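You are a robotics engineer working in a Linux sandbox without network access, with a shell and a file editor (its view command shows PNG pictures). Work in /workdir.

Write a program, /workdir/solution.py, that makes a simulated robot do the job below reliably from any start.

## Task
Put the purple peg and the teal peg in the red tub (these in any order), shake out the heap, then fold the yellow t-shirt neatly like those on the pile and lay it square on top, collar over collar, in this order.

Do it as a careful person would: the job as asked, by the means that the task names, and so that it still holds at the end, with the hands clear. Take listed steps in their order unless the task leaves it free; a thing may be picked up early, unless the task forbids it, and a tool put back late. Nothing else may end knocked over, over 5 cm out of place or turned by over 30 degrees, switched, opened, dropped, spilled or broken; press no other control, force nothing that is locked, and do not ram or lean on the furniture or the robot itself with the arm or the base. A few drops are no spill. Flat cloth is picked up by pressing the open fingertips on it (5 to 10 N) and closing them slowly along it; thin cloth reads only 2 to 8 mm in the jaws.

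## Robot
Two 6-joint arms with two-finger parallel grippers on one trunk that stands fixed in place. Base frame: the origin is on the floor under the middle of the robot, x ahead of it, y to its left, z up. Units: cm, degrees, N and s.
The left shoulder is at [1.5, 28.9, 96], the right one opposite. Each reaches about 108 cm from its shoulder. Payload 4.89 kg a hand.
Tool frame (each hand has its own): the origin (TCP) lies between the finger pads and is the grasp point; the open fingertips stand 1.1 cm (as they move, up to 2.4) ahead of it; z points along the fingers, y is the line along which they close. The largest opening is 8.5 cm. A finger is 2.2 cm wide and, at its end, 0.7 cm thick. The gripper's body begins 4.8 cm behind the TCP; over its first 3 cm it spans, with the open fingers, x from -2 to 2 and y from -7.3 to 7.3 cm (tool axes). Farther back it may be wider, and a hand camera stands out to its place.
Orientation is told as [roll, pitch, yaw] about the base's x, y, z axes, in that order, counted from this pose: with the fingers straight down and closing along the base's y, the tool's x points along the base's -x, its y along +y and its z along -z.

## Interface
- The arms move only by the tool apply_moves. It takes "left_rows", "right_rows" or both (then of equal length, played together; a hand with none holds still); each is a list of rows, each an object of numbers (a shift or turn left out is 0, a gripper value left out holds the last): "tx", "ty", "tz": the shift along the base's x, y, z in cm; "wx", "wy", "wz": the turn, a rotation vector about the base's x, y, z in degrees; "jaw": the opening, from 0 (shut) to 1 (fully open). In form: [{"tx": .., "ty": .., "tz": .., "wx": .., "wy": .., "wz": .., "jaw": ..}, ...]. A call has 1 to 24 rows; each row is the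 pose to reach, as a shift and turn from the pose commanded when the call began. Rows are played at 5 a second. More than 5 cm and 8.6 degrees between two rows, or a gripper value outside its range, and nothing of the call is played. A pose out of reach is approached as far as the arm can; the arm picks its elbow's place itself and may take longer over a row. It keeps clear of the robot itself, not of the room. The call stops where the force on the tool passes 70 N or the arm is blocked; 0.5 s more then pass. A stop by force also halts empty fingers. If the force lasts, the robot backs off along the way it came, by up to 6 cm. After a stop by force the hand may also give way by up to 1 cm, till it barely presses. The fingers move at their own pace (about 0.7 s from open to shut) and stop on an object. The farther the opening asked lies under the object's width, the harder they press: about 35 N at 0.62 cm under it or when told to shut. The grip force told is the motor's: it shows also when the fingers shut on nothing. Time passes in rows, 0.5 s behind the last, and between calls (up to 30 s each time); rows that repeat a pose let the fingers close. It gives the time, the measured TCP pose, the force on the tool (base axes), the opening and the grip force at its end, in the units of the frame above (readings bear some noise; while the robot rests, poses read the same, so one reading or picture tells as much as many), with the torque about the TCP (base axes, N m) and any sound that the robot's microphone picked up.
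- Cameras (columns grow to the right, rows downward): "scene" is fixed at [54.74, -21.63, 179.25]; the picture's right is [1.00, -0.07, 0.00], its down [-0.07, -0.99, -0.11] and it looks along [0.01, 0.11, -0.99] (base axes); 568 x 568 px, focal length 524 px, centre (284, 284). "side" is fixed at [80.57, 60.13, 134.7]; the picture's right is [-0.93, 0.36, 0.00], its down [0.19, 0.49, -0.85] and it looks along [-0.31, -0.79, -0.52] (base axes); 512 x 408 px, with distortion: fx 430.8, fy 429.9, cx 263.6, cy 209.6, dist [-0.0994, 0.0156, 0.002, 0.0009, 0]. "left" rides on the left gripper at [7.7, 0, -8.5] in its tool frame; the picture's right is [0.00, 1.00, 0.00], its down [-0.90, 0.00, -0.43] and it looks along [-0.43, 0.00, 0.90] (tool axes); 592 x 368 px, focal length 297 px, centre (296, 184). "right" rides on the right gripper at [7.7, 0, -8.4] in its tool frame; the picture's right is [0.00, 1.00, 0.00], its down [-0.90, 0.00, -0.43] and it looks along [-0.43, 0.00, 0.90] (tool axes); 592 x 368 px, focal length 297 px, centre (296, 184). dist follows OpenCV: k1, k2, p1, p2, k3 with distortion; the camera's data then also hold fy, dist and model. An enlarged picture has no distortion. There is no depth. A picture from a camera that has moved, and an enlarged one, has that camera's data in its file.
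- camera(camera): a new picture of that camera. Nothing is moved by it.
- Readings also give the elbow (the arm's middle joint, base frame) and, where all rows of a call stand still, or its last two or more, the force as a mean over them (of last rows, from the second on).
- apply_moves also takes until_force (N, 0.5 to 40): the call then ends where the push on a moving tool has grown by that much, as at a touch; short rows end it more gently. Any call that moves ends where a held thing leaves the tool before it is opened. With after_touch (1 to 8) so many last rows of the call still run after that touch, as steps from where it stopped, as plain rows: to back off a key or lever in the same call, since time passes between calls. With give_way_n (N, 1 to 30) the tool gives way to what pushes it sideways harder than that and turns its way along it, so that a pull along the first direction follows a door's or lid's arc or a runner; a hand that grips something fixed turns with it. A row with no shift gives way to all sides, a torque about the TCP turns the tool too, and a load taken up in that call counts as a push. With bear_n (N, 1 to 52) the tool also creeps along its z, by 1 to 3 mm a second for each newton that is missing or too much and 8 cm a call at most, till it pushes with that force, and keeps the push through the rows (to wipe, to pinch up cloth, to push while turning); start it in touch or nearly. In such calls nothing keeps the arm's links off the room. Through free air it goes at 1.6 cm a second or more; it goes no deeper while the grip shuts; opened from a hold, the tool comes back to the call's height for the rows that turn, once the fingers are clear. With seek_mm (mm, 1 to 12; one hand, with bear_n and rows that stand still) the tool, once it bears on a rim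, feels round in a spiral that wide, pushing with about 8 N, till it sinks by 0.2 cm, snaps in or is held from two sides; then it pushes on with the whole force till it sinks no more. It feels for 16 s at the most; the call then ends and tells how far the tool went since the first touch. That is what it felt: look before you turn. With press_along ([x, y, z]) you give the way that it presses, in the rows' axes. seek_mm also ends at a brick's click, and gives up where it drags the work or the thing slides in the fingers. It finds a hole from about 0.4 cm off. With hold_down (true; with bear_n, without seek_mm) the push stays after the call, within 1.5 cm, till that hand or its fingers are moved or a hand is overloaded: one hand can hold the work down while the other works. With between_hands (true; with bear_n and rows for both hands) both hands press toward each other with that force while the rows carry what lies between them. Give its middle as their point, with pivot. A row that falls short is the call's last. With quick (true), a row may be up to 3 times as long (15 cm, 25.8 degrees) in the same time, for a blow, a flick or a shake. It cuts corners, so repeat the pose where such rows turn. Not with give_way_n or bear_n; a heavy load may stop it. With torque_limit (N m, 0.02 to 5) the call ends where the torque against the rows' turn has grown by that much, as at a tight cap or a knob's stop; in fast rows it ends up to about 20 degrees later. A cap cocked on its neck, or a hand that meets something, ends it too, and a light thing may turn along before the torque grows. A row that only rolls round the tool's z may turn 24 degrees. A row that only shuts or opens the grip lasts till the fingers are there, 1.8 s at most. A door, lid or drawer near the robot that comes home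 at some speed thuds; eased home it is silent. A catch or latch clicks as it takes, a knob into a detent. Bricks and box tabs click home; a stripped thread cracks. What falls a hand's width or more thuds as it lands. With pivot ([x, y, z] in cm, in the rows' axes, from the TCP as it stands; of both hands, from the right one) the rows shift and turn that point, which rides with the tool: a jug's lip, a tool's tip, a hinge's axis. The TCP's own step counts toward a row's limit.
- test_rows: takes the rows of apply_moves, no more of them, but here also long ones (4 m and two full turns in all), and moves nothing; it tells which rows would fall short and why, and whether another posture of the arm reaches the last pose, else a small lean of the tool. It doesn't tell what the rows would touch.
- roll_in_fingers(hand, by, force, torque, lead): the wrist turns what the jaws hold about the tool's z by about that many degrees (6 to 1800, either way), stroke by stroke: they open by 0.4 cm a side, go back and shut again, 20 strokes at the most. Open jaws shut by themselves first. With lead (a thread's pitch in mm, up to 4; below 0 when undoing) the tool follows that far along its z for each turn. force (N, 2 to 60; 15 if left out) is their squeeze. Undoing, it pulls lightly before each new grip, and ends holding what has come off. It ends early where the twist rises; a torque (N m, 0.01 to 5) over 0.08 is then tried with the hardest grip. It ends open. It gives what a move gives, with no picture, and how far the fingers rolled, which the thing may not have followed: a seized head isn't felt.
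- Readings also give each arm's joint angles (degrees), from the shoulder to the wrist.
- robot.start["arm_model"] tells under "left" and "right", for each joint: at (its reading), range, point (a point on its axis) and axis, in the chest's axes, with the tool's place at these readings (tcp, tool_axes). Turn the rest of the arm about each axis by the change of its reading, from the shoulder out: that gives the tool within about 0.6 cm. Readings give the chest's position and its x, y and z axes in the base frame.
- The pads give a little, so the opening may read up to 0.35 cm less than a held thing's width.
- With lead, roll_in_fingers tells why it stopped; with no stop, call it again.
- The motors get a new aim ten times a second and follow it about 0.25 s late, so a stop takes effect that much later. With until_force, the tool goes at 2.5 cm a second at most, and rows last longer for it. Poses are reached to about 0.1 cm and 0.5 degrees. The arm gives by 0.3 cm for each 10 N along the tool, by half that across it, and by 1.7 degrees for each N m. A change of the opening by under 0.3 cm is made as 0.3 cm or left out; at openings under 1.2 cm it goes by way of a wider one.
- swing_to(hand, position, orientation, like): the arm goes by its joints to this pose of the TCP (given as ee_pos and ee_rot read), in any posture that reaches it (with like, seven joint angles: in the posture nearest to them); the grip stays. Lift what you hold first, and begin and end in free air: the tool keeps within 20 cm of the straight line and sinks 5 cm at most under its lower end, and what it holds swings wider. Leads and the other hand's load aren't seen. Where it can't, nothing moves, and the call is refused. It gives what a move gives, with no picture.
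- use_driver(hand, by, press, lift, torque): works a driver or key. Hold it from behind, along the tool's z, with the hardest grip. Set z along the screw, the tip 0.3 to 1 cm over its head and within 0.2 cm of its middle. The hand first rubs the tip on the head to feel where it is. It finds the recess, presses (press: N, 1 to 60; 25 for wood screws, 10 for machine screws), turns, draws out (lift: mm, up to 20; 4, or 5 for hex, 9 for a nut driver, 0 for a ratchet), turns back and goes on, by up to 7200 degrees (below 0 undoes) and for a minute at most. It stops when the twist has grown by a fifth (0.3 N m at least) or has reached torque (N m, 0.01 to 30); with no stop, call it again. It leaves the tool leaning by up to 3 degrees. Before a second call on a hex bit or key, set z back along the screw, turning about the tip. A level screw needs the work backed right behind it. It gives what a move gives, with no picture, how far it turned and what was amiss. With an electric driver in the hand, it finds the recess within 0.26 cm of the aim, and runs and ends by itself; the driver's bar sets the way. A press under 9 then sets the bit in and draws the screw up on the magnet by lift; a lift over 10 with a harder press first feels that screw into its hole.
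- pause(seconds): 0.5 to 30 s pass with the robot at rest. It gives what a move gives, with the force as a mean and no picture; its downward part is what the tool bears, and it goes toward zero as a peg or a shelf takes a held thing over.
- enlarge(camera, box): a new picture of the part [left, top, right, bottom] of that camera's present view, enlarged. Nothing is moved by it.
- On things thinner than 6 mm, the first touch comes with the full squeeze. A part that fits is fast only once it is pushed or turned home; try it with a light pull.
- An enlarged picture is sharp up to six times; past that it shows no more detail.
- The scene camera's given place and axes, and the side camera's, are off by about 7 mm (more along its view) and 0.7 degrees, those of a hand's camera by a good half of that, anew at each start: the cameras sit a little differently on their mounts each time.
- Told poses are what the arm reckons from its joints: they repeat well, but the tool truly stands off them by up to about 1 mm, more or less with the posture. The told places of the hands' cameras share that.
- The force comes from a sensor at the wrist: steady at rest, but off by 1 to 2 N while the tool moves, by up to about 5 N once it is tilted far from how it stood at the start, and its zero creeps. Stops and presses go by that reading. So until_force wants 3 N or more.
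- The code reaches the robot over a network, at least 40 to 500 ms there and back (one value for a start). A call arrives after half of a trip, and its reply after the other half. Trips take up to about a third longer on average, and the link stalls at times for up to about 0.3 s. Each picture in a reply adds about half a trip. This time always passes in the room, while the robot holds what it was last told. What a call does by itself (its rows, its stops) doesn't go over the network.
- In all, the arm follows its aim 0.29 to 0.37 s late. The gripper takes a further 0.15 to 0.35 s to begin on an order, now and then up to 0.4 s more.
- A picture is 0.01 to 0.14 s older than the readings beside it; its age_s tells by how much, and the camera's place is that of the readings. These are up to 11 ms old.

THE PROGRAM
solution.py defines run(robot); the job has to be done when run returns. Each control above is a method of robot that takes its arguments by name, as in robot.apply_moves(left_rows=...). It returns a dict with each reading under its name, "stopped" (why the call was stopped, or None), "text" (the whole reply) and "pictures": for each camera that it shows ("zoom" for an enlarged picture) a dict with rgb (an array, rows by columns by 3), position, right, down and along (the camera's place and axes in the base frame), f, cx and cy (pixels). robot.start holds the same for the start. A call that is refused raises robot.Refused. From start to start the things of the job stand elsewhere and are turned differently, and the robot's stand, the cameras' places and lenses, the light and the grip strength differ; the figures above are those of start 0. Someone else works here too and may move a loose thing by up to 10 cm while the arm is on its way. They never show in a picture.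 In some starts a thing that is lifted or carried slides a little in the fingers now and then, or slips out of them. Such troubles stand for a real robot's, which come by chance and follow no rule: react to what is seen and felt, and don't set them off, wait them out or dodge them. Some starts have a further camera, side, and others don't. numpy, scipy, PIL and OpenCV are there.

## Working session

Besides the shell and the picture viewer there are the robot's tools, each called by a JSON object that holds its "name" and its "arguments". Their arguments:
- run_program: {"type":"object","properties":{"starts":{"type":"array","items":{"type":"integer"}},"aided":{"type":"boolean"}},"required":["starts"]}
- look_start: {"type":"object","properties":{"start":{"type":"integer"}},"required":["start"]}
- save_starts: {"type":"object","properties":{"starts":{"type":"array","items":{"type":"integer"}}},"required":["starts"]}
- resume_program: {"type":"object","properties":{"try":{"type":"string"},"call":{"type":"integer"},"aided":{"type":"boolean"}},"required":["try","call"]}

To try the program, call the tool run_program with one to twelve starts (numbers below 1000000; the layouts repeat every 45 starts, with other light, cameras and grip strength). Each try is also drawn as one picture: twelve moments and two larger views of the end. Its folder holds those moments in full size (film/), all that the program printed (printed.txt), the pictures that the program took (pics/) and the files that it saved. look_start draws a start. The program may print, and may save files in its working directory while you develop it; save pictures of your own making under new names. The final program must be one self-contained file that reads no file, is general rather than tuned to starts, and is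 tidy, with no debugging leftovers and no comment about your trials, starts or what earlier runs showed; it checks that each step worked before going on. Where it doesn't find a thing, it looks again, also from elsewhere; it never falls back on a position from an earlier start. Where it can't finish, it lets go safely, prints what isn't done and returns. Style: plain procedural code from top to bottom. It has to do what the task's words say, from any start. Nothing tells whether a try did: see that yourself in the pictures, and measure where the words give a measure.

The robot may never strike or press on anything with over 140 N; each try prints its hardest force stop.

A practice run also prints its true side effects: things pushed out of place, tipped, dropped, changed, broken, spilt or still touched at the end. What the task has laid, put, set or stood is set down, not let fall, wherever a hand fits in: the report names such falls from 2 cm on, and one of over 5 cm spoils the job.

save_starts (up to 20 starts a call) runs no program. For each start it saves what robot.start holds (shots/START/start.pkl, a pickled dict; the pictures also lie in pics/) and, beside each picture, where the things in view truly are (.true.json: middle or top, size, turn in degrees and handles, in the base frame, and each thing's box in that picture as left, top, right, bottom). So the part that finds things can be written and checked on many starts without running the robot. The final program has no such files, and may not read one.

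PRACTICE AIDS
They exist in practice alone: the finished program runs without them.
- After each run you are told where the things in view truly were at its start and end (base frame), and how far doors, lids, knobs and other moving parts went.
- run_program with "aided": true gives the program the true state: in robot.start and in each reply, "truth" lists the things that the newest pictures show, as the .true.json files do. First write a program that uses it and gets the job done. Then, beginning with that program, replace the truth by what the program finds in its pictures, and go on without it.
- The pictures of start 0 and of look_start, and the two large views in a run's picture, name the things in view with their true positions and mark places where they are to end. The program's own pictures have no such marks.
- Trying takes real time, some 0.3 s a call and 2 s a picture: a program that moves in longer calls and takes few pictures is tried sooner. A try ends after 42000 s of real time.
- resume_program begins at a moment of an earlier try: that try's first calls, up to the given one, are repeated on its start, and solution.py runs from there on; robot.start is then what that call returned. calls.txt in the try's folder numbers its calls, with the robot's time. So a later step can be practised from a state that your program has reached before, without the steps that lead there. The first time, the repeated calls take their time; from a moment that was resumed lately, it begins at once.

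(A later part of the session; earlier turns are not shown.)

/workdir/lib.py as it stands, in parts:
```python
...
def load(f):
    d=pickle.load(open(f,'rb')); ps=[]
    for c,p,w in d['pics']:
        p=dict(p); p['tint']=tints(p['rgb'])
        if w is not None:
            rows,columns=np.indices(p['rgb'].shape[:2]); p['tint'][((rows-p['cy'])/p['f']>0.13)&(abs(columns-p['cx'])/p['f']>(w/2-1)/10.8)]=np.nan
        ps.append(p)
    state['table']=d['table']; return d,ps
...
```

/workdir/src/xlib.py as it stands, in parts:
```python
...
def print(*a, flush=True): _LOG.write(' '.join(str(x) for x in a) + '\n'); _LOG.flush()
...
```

View /workdir/runs/025_start720/film.png

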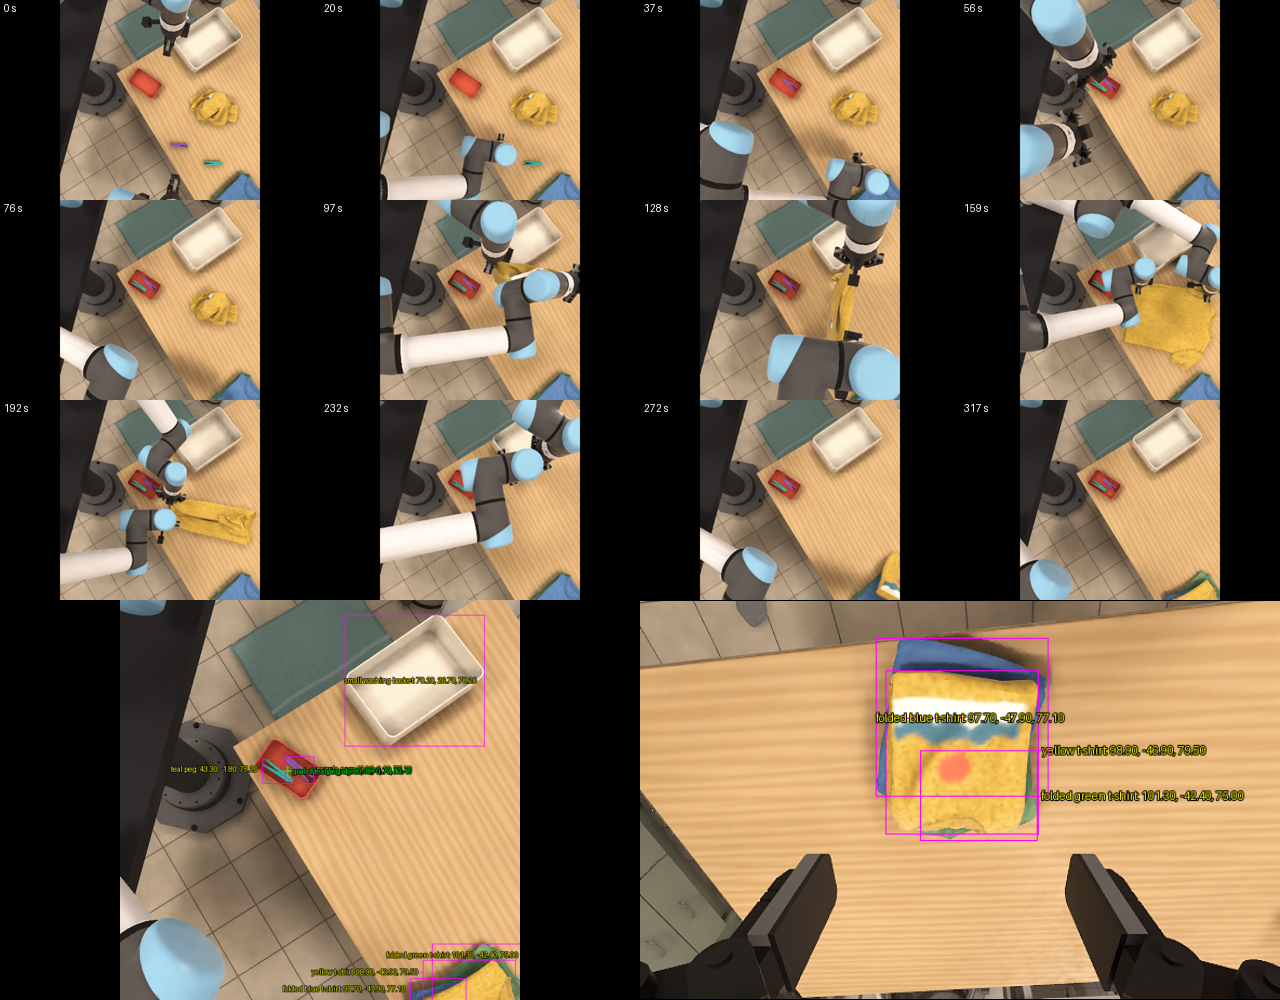

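```bash
cd /workdir && python3 - <<'EOF'
import glob,re,os,collections
R=collections.defaultdict(list)
for f in sorted(glob.glob('runs/*/log.txt')):
    m=re.findall(r'clk ([\d.]+) real (\d+)',open(f).read())
    if m: R[f.split('/')[1][:3]].append((float(m[0][0]),float(m[-1][0]),int(m[-1][1])))
for r,v in R.items():
    print(r,len(v),' '.join('%d/%d'%(b-a,c) for a,b,c in v))
EOF
sed -n '/^def drag_path/,/^def draw_onto_pile/p' src/p/5_cloth.py; (python3 replay.py 025 720 >/dev/null 2>&1; grep -v "call\|brief\|camera" /tmp/rp/025_start720/log.txt | tail -22 | cut -c1-260)
```

```text
013 12 288/8793 304/8931 276/8723 272/8562 263/7392 260/7806 273/8840 266/7957 301/8280 275/8146 220/5383 270/7846
014 12 334/10040 285/9839 268/8907 303/10114 273/9851 280/8910 296/9866 277/9109 302/9701 277/8518 304/10624 262/9001
015 12 263/6933 286/6860 286/7221 475/9513 312/7514 275/6963 333/7893 311/7570 305/7269 474/10435 318/7392 279/7313
016 12 266/6664 333/7605 193/3367 305/7855 302/6970 299/7270 278/7150 268/6470 285/7246 272/7171 299/7179 285/6753
017 12 397/9567 351/8099 425/9302 410/9671 439/9486 557/10590 420/9046 395/8826 368/8508 397/9060 404/8977 382/8723
018 12 295/7114 206/5515 262/6026 330/7039 299/6259 304/6714 303/7037 325/6828 280/6642 315/7023 327/7101 280/6783
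019 12 301/6328 304/5821 293/6185 332/6812 637/12889 400/8298 612/11857 417/6894 295/6248 390/7643 289/6134 276/5607
020 12 301/6980 302/7177 327/6741 295/6770 482/9895 307/6667 446/8748 298/6225 288/6081 336/6664 368/6670 302/6785
021 12 303/6563 300/6465 298/6053 303/6690 305/6465 363/7239 347/7220 304/6474 326/7106 453/9513 370/7308 352/7356
022 12 361/8263 270/6376 440/8281 317/7536 441/11801 380/7686 344/7458 307/6994 326/7583 291/6860 430/8817 395/7656
024 6 78/342 130/466 71/284 94/332 85/337 129/1349
def drag_path(corner, axis, goal, new_axis):
    """A way for the right hand, which holds this corner, along which the trailing shirt swings from one axis
    to the other. Returns its places, how far the shirt has turned at each, and the way that it pulls at last."""
    start, lever = state["right"][:2], corner - [DRAG_CENTRE, 0]
    first, last = [unit(lever) @ axes_of(each) for each in (axis, new_axis)]
    trail = (lever @ lever + DRAG_SPREAD ** 2) / np.linalg.norm(lever)
    ends = start - trail * first, goal - trail * last
    pulls = np.linalg.norm(goal - start) * np.linspace(0.1, 0.8, 12)
    share = np.linspace(0, 1, 49)[:, None]
    paths = []
    for out in pulls:
        for into in pulls:
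            second, third = ends[0] + out * first, ends[1] - into * last
            near = (1 - share) ** 2 * ends[0] + 2 * share * (1 - share) * second + share ** 2 * third
            far = (1 - share) ** 2 * second + 2 * share * (1 - share) * third + share ** 2 * ends[1]
            paths.append(within_reach("right", near + share * (far - near) + trail * unit(far - near), DRAG_REACH))
    paths = np.array(paths)
    headings = np.tile(first, paths.shape[:2] + (1,))
    for step in range(1, len(share)):
        headings[:, step] = unit(paths[:, step] - paths[:, step - 1] + trail * headings[:, step - 1])
    slant = np.degrees(np.arccos(np.clip((unit(np.diff(paths, axis=1)) * headings[:, 1:]).sum(-1), -1, 1)))
    miss = np.degrees(np.linalg.norm(headings[:, -1] - last, axis=1))
    reach = reach_to("right", paths).max(1)
    hook = np.maximum(slant[:, -8:].max(1) - 50, 0)
    best = ((miss ** 2 + hook ** 2) / 4 + (slant.max(1) / 15) ** 2 + slant[:, -8:].mean(1) / 10
            + np.maximum(reach - 100, 0) / 5).argmin()
    note("path miss", miss[best], "slant", slant[best].max(), slant[best, -1], "reach", reach[best])  #dev
    return paths[best, ::2], wrap(angle_of(headings[best, ::2].T) - angle_of(first)), last


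def drag_poses(places, turns, yaw, lean, floor):
    """Poses that draw the pinched corner through the places: high enough to clear the pile's edge, and at last
    down to a floor of this height. The hand's yaw and lean turn with the shirt."""
    pile, wishes = state["pile"], []
    for place, turn in zip(places, turns):
        outside = (abs(axes_of(pile["axis"]) @ (place - pile["middle"])) - [pile["length"] / 2, pile["width"] / 2]).max()
        height = min(np.interp(outside, (6, 9 + DRAG_LIFT), (pile["height"] + DRAG_LIFT, 5)),
                     floor + 1.6 + DRAG_DESCENT * np.linalg.norm(places[-1] - place))
        wishes.append({"right": pose(place, height, yaw + turn, lean @ axes_of(heading(turn)))})
    return with_leans(wishes)


def drag(poses, pace=3.0):
    """Draws the pinched corner through the poses and notes where that leaves the shirt."""
    yaw = state["right"][3]
    trouble = play(rows_through(poses, pace))
    state["collar"] = heading(angle_of(state["collar"]) + state["right"][3] - yaw)
    state["shirt"] = state["right"][:2] + (7, 6) @ axes_of(state["collar"])
    if trouble or not hold_cloth(["right"]):
        raise Missed(trouble or "the cloth slipped out of the fingers")


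def see_collar_half(expected, axis):
    """The middle of the trailing shirt's collar half, which is expected at this place and along this axis."""
    travel(choose({"left": viewpoints(expected, 42, -55)}))
    points = cells(find_shirt([photograph("left")], 1.0)[0])
    return points[points @ axis > np.percentile(points @ axis, 99.5) - 11].mean(0)


def bent_way(places, last, wanted, trailing, cramped):
    """The last places of the drag, bent inward by about the wanted swerve. They are bent farther if the pull
    would pass so wide of the pile's middle that it might twist the pile."""
    pile, swerve = state["pile"], np.clip(wanted, *SWERVES)
    askew = np.clip(swerve - wanted, 0, MOST_ASKEW)
    bend = np.interp(LAST_LEG, (0, 0.35, 0.7, 1), (0, 1, 1, 0))[:, None] * left_of(-last)
    shift = askew * ASKEW_SHIFT + cramped * np.outer(1 - LAST_LEG, CRAMPED_SHIFT)
    way = within_reach("right", places + swerve * bend + shift @ axes_of(pile["axis"]), DRAG_REACH)
    wide = np.mean([(pile["middle"] - place) @ left_of(unit(trailing - place)) for place in way[:4]])
    more = np.clip(1.4 * (wide - np.interp(cramped, (0, 1), WIDEST_PULLS)), 0, min(2.0, MOST_ASKEW - askew))
    note("BEND wanted", wanted, "swerve", swerve, "askew", askew, "wide", wide, "more", more)  #dev
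    return way + more * bend


def draw_onto_pile():
collar detail 0.0151 0.0051
pile {origin:[ 94.5 -53.3] axis:<53.3> width:17.14 length:21.05 middle:[101.2 -44.3] area:350.1 height:4.139}
bundle {origin:[ 81.8 -13.5] axis:<124.3> width:17.29 length:23.87 middle:[75.1 -3.6] area:409.1}
inset 2.3
finger nearer 0
path miss 1.128 slant 35.14 24.18 reach 103.8
drag [-9.2 -6.1] [100.3 -56.8] held [86.  -7.8 74.7 34.3 26.4 18.1  0. ] stop [108.  -41.4] -42.33 -69.87 17.2
DRAG [108.  -41.4  88.6  -8.   32.5   9.7   0. ] error -13.15 miss 1.128 swerve 2.04
BEND wanted 2.04 swerve 2.04 askew 0 wide 3.074 more 0
END [100.3 -56.8  79.7 -35.5  20.    0.5   0. ]
laid {origin:[ 95.5 -54. ] axis:<45.0> width:16.4 length:20.68 middle:[102.8 -46.7] area:321.8}
drawn -5 0.5 -28
error [ 3.5 -1.7  5.9] [1 4.8 3.06] 16.23 0.8962
finger nearer 0
TUG 1 [4.8 3.1] [ 93.9 -47.   78.5 -49.7   0.    0.    0. ] [ 88.2 -47.   79.7 -49.7   0.    0.    0. ]
laid {origin:[ 89.9 -53.4] axis:<35.8> width:16.78 length:20.68 middle:[ 98.3 -47.3] area:345.5}
error [-0.4  0.3  1.4] None 0.3487 -0.6513
misfit 1.479 [-10.8  -8.6   9.9   9.2]
  File "solution.py", line 1579, in run
  File "solution.py", line 1554, in square_up
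GiveUp: the top of the pile has been twisted by 28 degrees
```

```bash
cd /workdir && stat -c '%n %y %z' runs/025_start7*/calls.txt runs/023_start*/calls.txt | awk '{print $1,substr($3,1,8),substr($6,1,8)}'; cmp solution.py runs/025_start711/solution.py && echo same; python3 - <<'EOF'
import numpy as np
mid={711:(100.6,-42.0),713:(103.0,-37.3),716:(101.4,-44.4),720:(98.9,-46.9),724:(98.3,-56.1),728:(98.7,-47.0),732:(104.8,-41.7),736:(99.1,-52.5),740:(96.7,-42.2),744:(108.4,-46.9),748:(102.4,-39.8),752:(107.8,-33.3)}
lr={711:(1.1,.8),713:(.4,.5),716:(1.1,.3),720:(1.4,-.1),724:(-.1,0),728:(.3,.8),732:(-1.1,2.7),736:(-1.2,.3),740:(.2,1.6),744:(.7,1.2),748:(1.2,-.6),752:(-.4,1.3)}
for l in open('true025.txt'):
    n,*v=l.split(); n=int(n); v=np.array(v,float); a=np.radians(v[2]+90); ax=np.array([np.cos(a),np.sin(a)]); d=np.array(mid[n])-v[:2]
    print(n,'true offset ahead %.1f left %.1f'%(d@ax,d@[-ax[1],ax[0]]),'picture left %.1f'%((lr[n][0]-lr[n][1])/2))
EOF
```

```text
runs/025_start711/calls.txt 00:00:00 09:43:50
runs/025_start713/calls.txt 00:00:00 09:47:33
runs/025_start716/calls.txt 00:00:00 09:52:41
runs/025_start720/calls.txt 00:00:00 09:59:42
runs/025_start724/calls.txt 00:00:00 10:01:03
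runs/025_start728/calls.txt 00:00:00 09:49:56
runs/025_start732/calls.txt 00:00:00 09:58:47
runs/025_start736/calls.txt 00:00:00 09:52:15
runs/025_start740/calls.txt 00:00:00 09:55:54
runs/025_start744/calls.txt 00:00:00 09:43:05
runs/025_start748/calls.txt 00:00:00 09:48:17
runs/025_start752/calls.txt 00:00:00 09:53:58
runs/023_start35/calls.txt 00:00:00 05:06:15
runs/023_start36/calls.txt 00:00:00 03:37:44
runs/023_start37/calls.txt 00:00:00 05:18:24
runs/023_start38/calls.txt 00:00:00 04:27:22
runs/023_start39/calls.txt 00:00:00 05:09:56
runs/023_start40/calls.txt 00:00:00 05:03:44
runs/023_start41/calls.txt 00:00:00 04:55:06
runs/023_start42/calls.txt 00:00:00 05:03:26
runs/023_start43/calls.txt 00:00:00 04:55:23
runs/023_start44/calls.txt 00:00:00 05:21:23
runs/023_start596/calls.txt 00:00:00 05:04:18
runs/023_start618/calls.txt 00:00:00 05:04:13
same
711 true offset ahead 0.2 left -0.8 picture left 0.2
713 true offset ahead 0.8 left -0.4 picture left -0.0
716 true offset ahead -0.4 left -0.0 picture left 0.4
720 true offset ahead 1.5 left 0.4 picture left 0.8
724 true offset ahead -0.8 left -0.1 picture left -0.1
728 true offset ahead -0.3 left -0.4 picture left -0.2
732 true offset ahead -0.7 left -1.4 picture left -1.9
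736 true offset ahead -0.1 left -0.5 picture left -0.8
740 true offset ahead 0.3 left -0.7 picture left -0.7
744 true offset ahead 0.7 left -0.6 picture left -0.2
748 true offset ahead 0.8 left 0.7 picture left 0.9
752 true offset ahead 0.8 left -0.7 picture left -0.9
```

{"name": "run_program", "arguments": {"starts": [756,760]}}

```text
start 756: the program ran to its end; ended at 304 s after 138 calls; force stops 0; side effects: none; picture: runs/026_start756/film.png
truly, at the start (base frame, cm): purple peg middle [69.0, -26.1, 74.8], turned -28.0 degrees; red tub top [45.9, -0.7, 74.4], turned 146.0 degrees; teal peg middle [81.3, -34.5, 74.8], turned -108.0 degrees; yellow t-shirt middle [78.2, -2.3, 77.2], its own corners (two of the hem, then the upper outer ends) [[83.5, 3.6, 74.1], [79.0, -2.1, 74.1], [67.8, 1.2, 74.1], [87.5, -3.8, 74.1]], the middle of its top edge [70.7, -6.6, 74.5], 21% lying open; red tub middle [45.9, -0.7, 75.5], turned -34.0 degrees; small washing basket middle [71.5, 29.9, 78.2], turned -149.0 degrees
truly, at the end (base frame, cm): purple peg middle [48.2, -0.5, 75.2], turned -38.0 degrees; red tub top [45.8, -0.9, 74.4], turned 147.0 degrees; teal peg middle [43.3, -1.3, 75.2], turned 147.0 degrees; yellow t-shirt middle [100.3, -40.5, 79.7], its own corners (two of the hem, then the upper outer ends) [[101.1, -29.6, 77.8], [107.8, -36.0, 79.2], [100.1, -35.9, 80.1], [103.4, -34.6, 78.8]], the middle of its top edge [103.2, -29.5, 78.1], 28% lying open; folded blue t-shirt middle [99.8, -42.0, 77.1], turned -25.0 degrees; folded green t-shirt middle [99.7, -40.3, 75.0], turned -24.0 degrees; small washing basket middle [71.5, 29.9, 78.2], turned -149.0 degrees

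start 760: the program ran to its end; ended at 311 s after 135 calls; force stops 0; side effects: none; picture: runs/026_start760/film.png
truly, at the start (base frame, cm): purple peg middle [75.1, -29.0, 74.8], turned -15.0 degrees; red tub top [45.5, 0.7, 74.4], turned 155.0 degrees; teal peg middle [82.7, -32.2, 74.8], turned -133.0 degrees; yellow t-shirt middle [81.8, -5.8, 77.2], its own corners (two of the hem, then the upper outer ends) [[87.0, 0.1, 74.1], [82.5, -5.6, 74.1], [71.3, -2.4, 74.1], [91.1, -7.4, 74.1]], the middle of its top edge [74.2, -10.2, 74.5], 21% lying open; red tub middle [45.5, 0.7, 75.5], turned -25.0 degrees; small washing basket middle [70.6, 26.7, 78.2], turned -136.0 degrees
truly, at the end (base frame, cm): purple peg middle [48.0, 2.2, 75.2], turned -28.0 degrees; red tub top [45.6, 1.0, 74.4], turned 156.0 degrees; teal peg middle [43.3, 0.8, 75.2], turned 156.0 degrees; yellow t-shirt middle [102.9, -48.3, 79.7], its own corners (two of the hem, then the upper outer ends) [[106.3, -41.6, 78.5], [107.8, -45.4, 79.4], [103.8, -40.9, 80.5], [110.6, -47.9, 78.7]], the middle of its top edge [109.8, -37.9, 77.9], 27% lying open; folded blue t-shirt middle [103.2, -48.0, 77.1], turned -39.0 degrees; folded green t-shirt middle [103.5, -46.5, 75.0], turned -41.0 degrees; small washing basket middle [70.6, 26.7, 78.2], turned -136.0 degrees
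```

```bash
cd /workdir && cat > true026.txt <<'EOF'
756 99.8 -42.0 -25 99.7 -40.3 -24 103.2 -29.5 101.1 -29.6 107.8 -36.0 100.1 -35.9 103.4 -34.6
760 103.2 -48.0 -39 103.5 -46.5 -41 109.8 -37.9 106.3 -41.6 107.8 -45.4 103.8 -40.9 110.6 -47.9
EOF
python3 score2.py 026; cat runs/026_start*/printed.txt; cmp solution.py runs/026_start756/solution.py && echo same
grep -n "#dev\|open(\|note(\|snap(\|truth\|pickle\|^import\|^from" solution.py
python3 - <<'EOF'
import ast,re
s=open('/workdir/solution.py').read(); t=ast.parse(s)
names=[n.name for n in t.body if isinstance(n,(ast.FunctionDef,ast.ClassDef))]+[x.id for n in t.body if isinstance(n,ast.Assign) for tg in n.targets for x in ast.walk(tg) if isinstance(x,ast.Name)]
print('unused:',[n for n in names if len(re.findall(r'\b'+n+r'\b',s))<2])
EOF
for d in runs/025_start* runs/026_start*; do echo $d $(python3 - "$d" <<'EOF'
import sys,glob,json,os
d=sys.argv[1]; n=0
for f in sorted(glob.glob(d+'/pics/0[0-6]*.json')):
    if os.path.basename(f).startswith('000'): continue
    j=json.load(open(f))
    if 'position' in j and 91<j['position'][2]<96: n+=1
print('peg close-ups',n)
EOF
) $(grep -ci "left the tool\|thud" $d/calls.txt); done; head -5 runs/026_start756/calls.txt
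```

```text
756  22.0x22.8 f-2.0 c+1.9 l+2.3 r+0.7 fill0.78 own 21.4x22.7 a+2 fill 0.78 out 1.6 neck [12.8  2.2] blue-green [-1.5 -0.8] -1.0
760  19.0x24.5 f+0.1 c+1.5 l+0.3 r-0.2 fill0.84 own 18.7x24.2 a-2 fill 0.84 out 1.3 neck [12.   1.2] blue-green [-1.4 -0.7] 2.0
same
8:import cv2
9:import numpy as np
10:from scipy import ndimage
11:from scipy.spatial.transform import Rotation
unused: []
runs/025_start711 peg close-ups 2 0
runs/025_start713 peg close-ups 2 0
runs/025_start716 peg close-ups 2 0
runs/025_start720 peg close-ups 2 0
runs/025_start724 peg close-ups 2 0
runs/025_start728 peg close-ups 2 0
runs/025_start732 peg close-ups 3 0
runs/025_start736 peg close-ups 2 0
runs/025_start740 peg close-ups 2 0
runs/025_start744 peg close-ups 2 0
runs/025_start748 peg close-ups 3 0
runs/025_start752 peg close-ups 2 0
runs/026_start756 peg close-ups 2 0
runs/026_start760 peg close-ups 2 0
1 2.4 s apply_moves
2 2.5 s camera
3 2.8 s camera
4 7.0 s apply_moves
5 10.3 s apply_moves
```

View /workdir/pics/m.png

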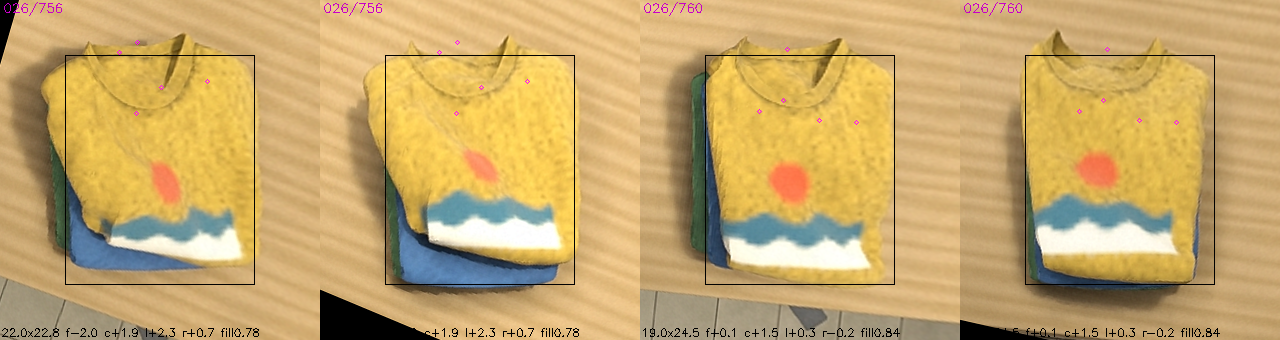

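```bash
cd /workdir && python3 - <<'EOF'
import glob,json,os
from PIL import Image,ImageDraw
rows=[]
for n in (732,748):
    fs=[f for f in sorted(glob.glob(f'runs/025_start{n}/pics/0[0-5]*.png')) if not os.path.basename(f).startswith('00')][:10]
    rows.append(fs); print(n,[(os.path.basename(f)[:5],[round(v) for v in json.load(open(f[:-4]+'.json'))['position']]) for f in fs])
im=Image.new('RGB',(5*370,4*230)); d=ImageDraw.Draw(im)
for r,fs in enumerate(rows):
    for i,f in enumerate(fs):
        xy=(370*(i%5),230*(2*r+i//5)); im.paste(Image.open(f).resize((370,230)),xy); d.text((xy[0]+3,xy[1]+3),f.split('/')[1][-3:]+' '+os.path.basename(f),fill=(255,0,255))
im.save('pics/m.png')
EOF
```

```text
732 [('010_r', [67, -33, 94]), ('022_l', [43, 0, 126]), ('023_r', [43, -26, 126]), ('026_r', [52, -2, 94]), ('033_r', [43, 6, 108]), ('041_r', [83, -21, 94]), ('049_r', [43, 6, 108]), ('057_l', [40, 5, 126]), ('058_r', [40, -22, 126])]
748 [('010_r', [66, -18, 94]), ('020_l', [40, 1, 126]), ('021_r', [40, -25, 126]), ('023_r', [74, -20, 94]), ('031_r', [38, 8, 108]), ('039_r', [79, -27, 94]), ('047_r', [38, 8, 108]), ('054_l', [43, 1, 126]), ('055_r', [43, -26, 126]), ('058_r', [82, -15, 114])]
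```

View /workdir/pics/m.png

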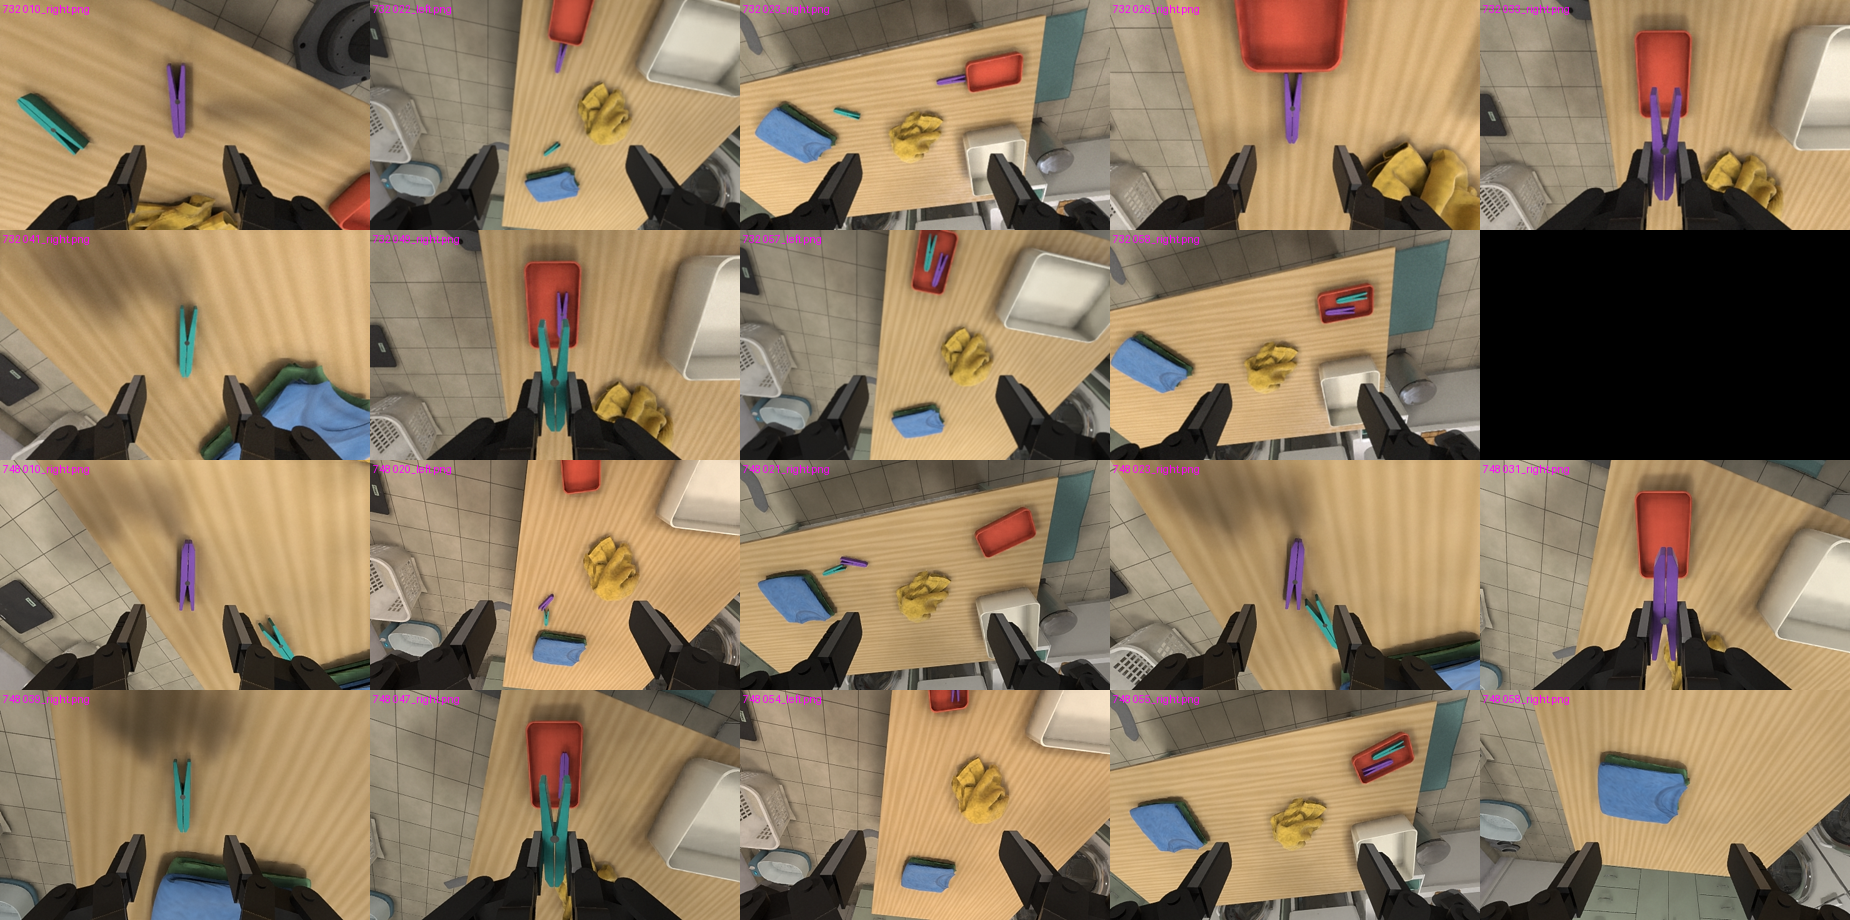

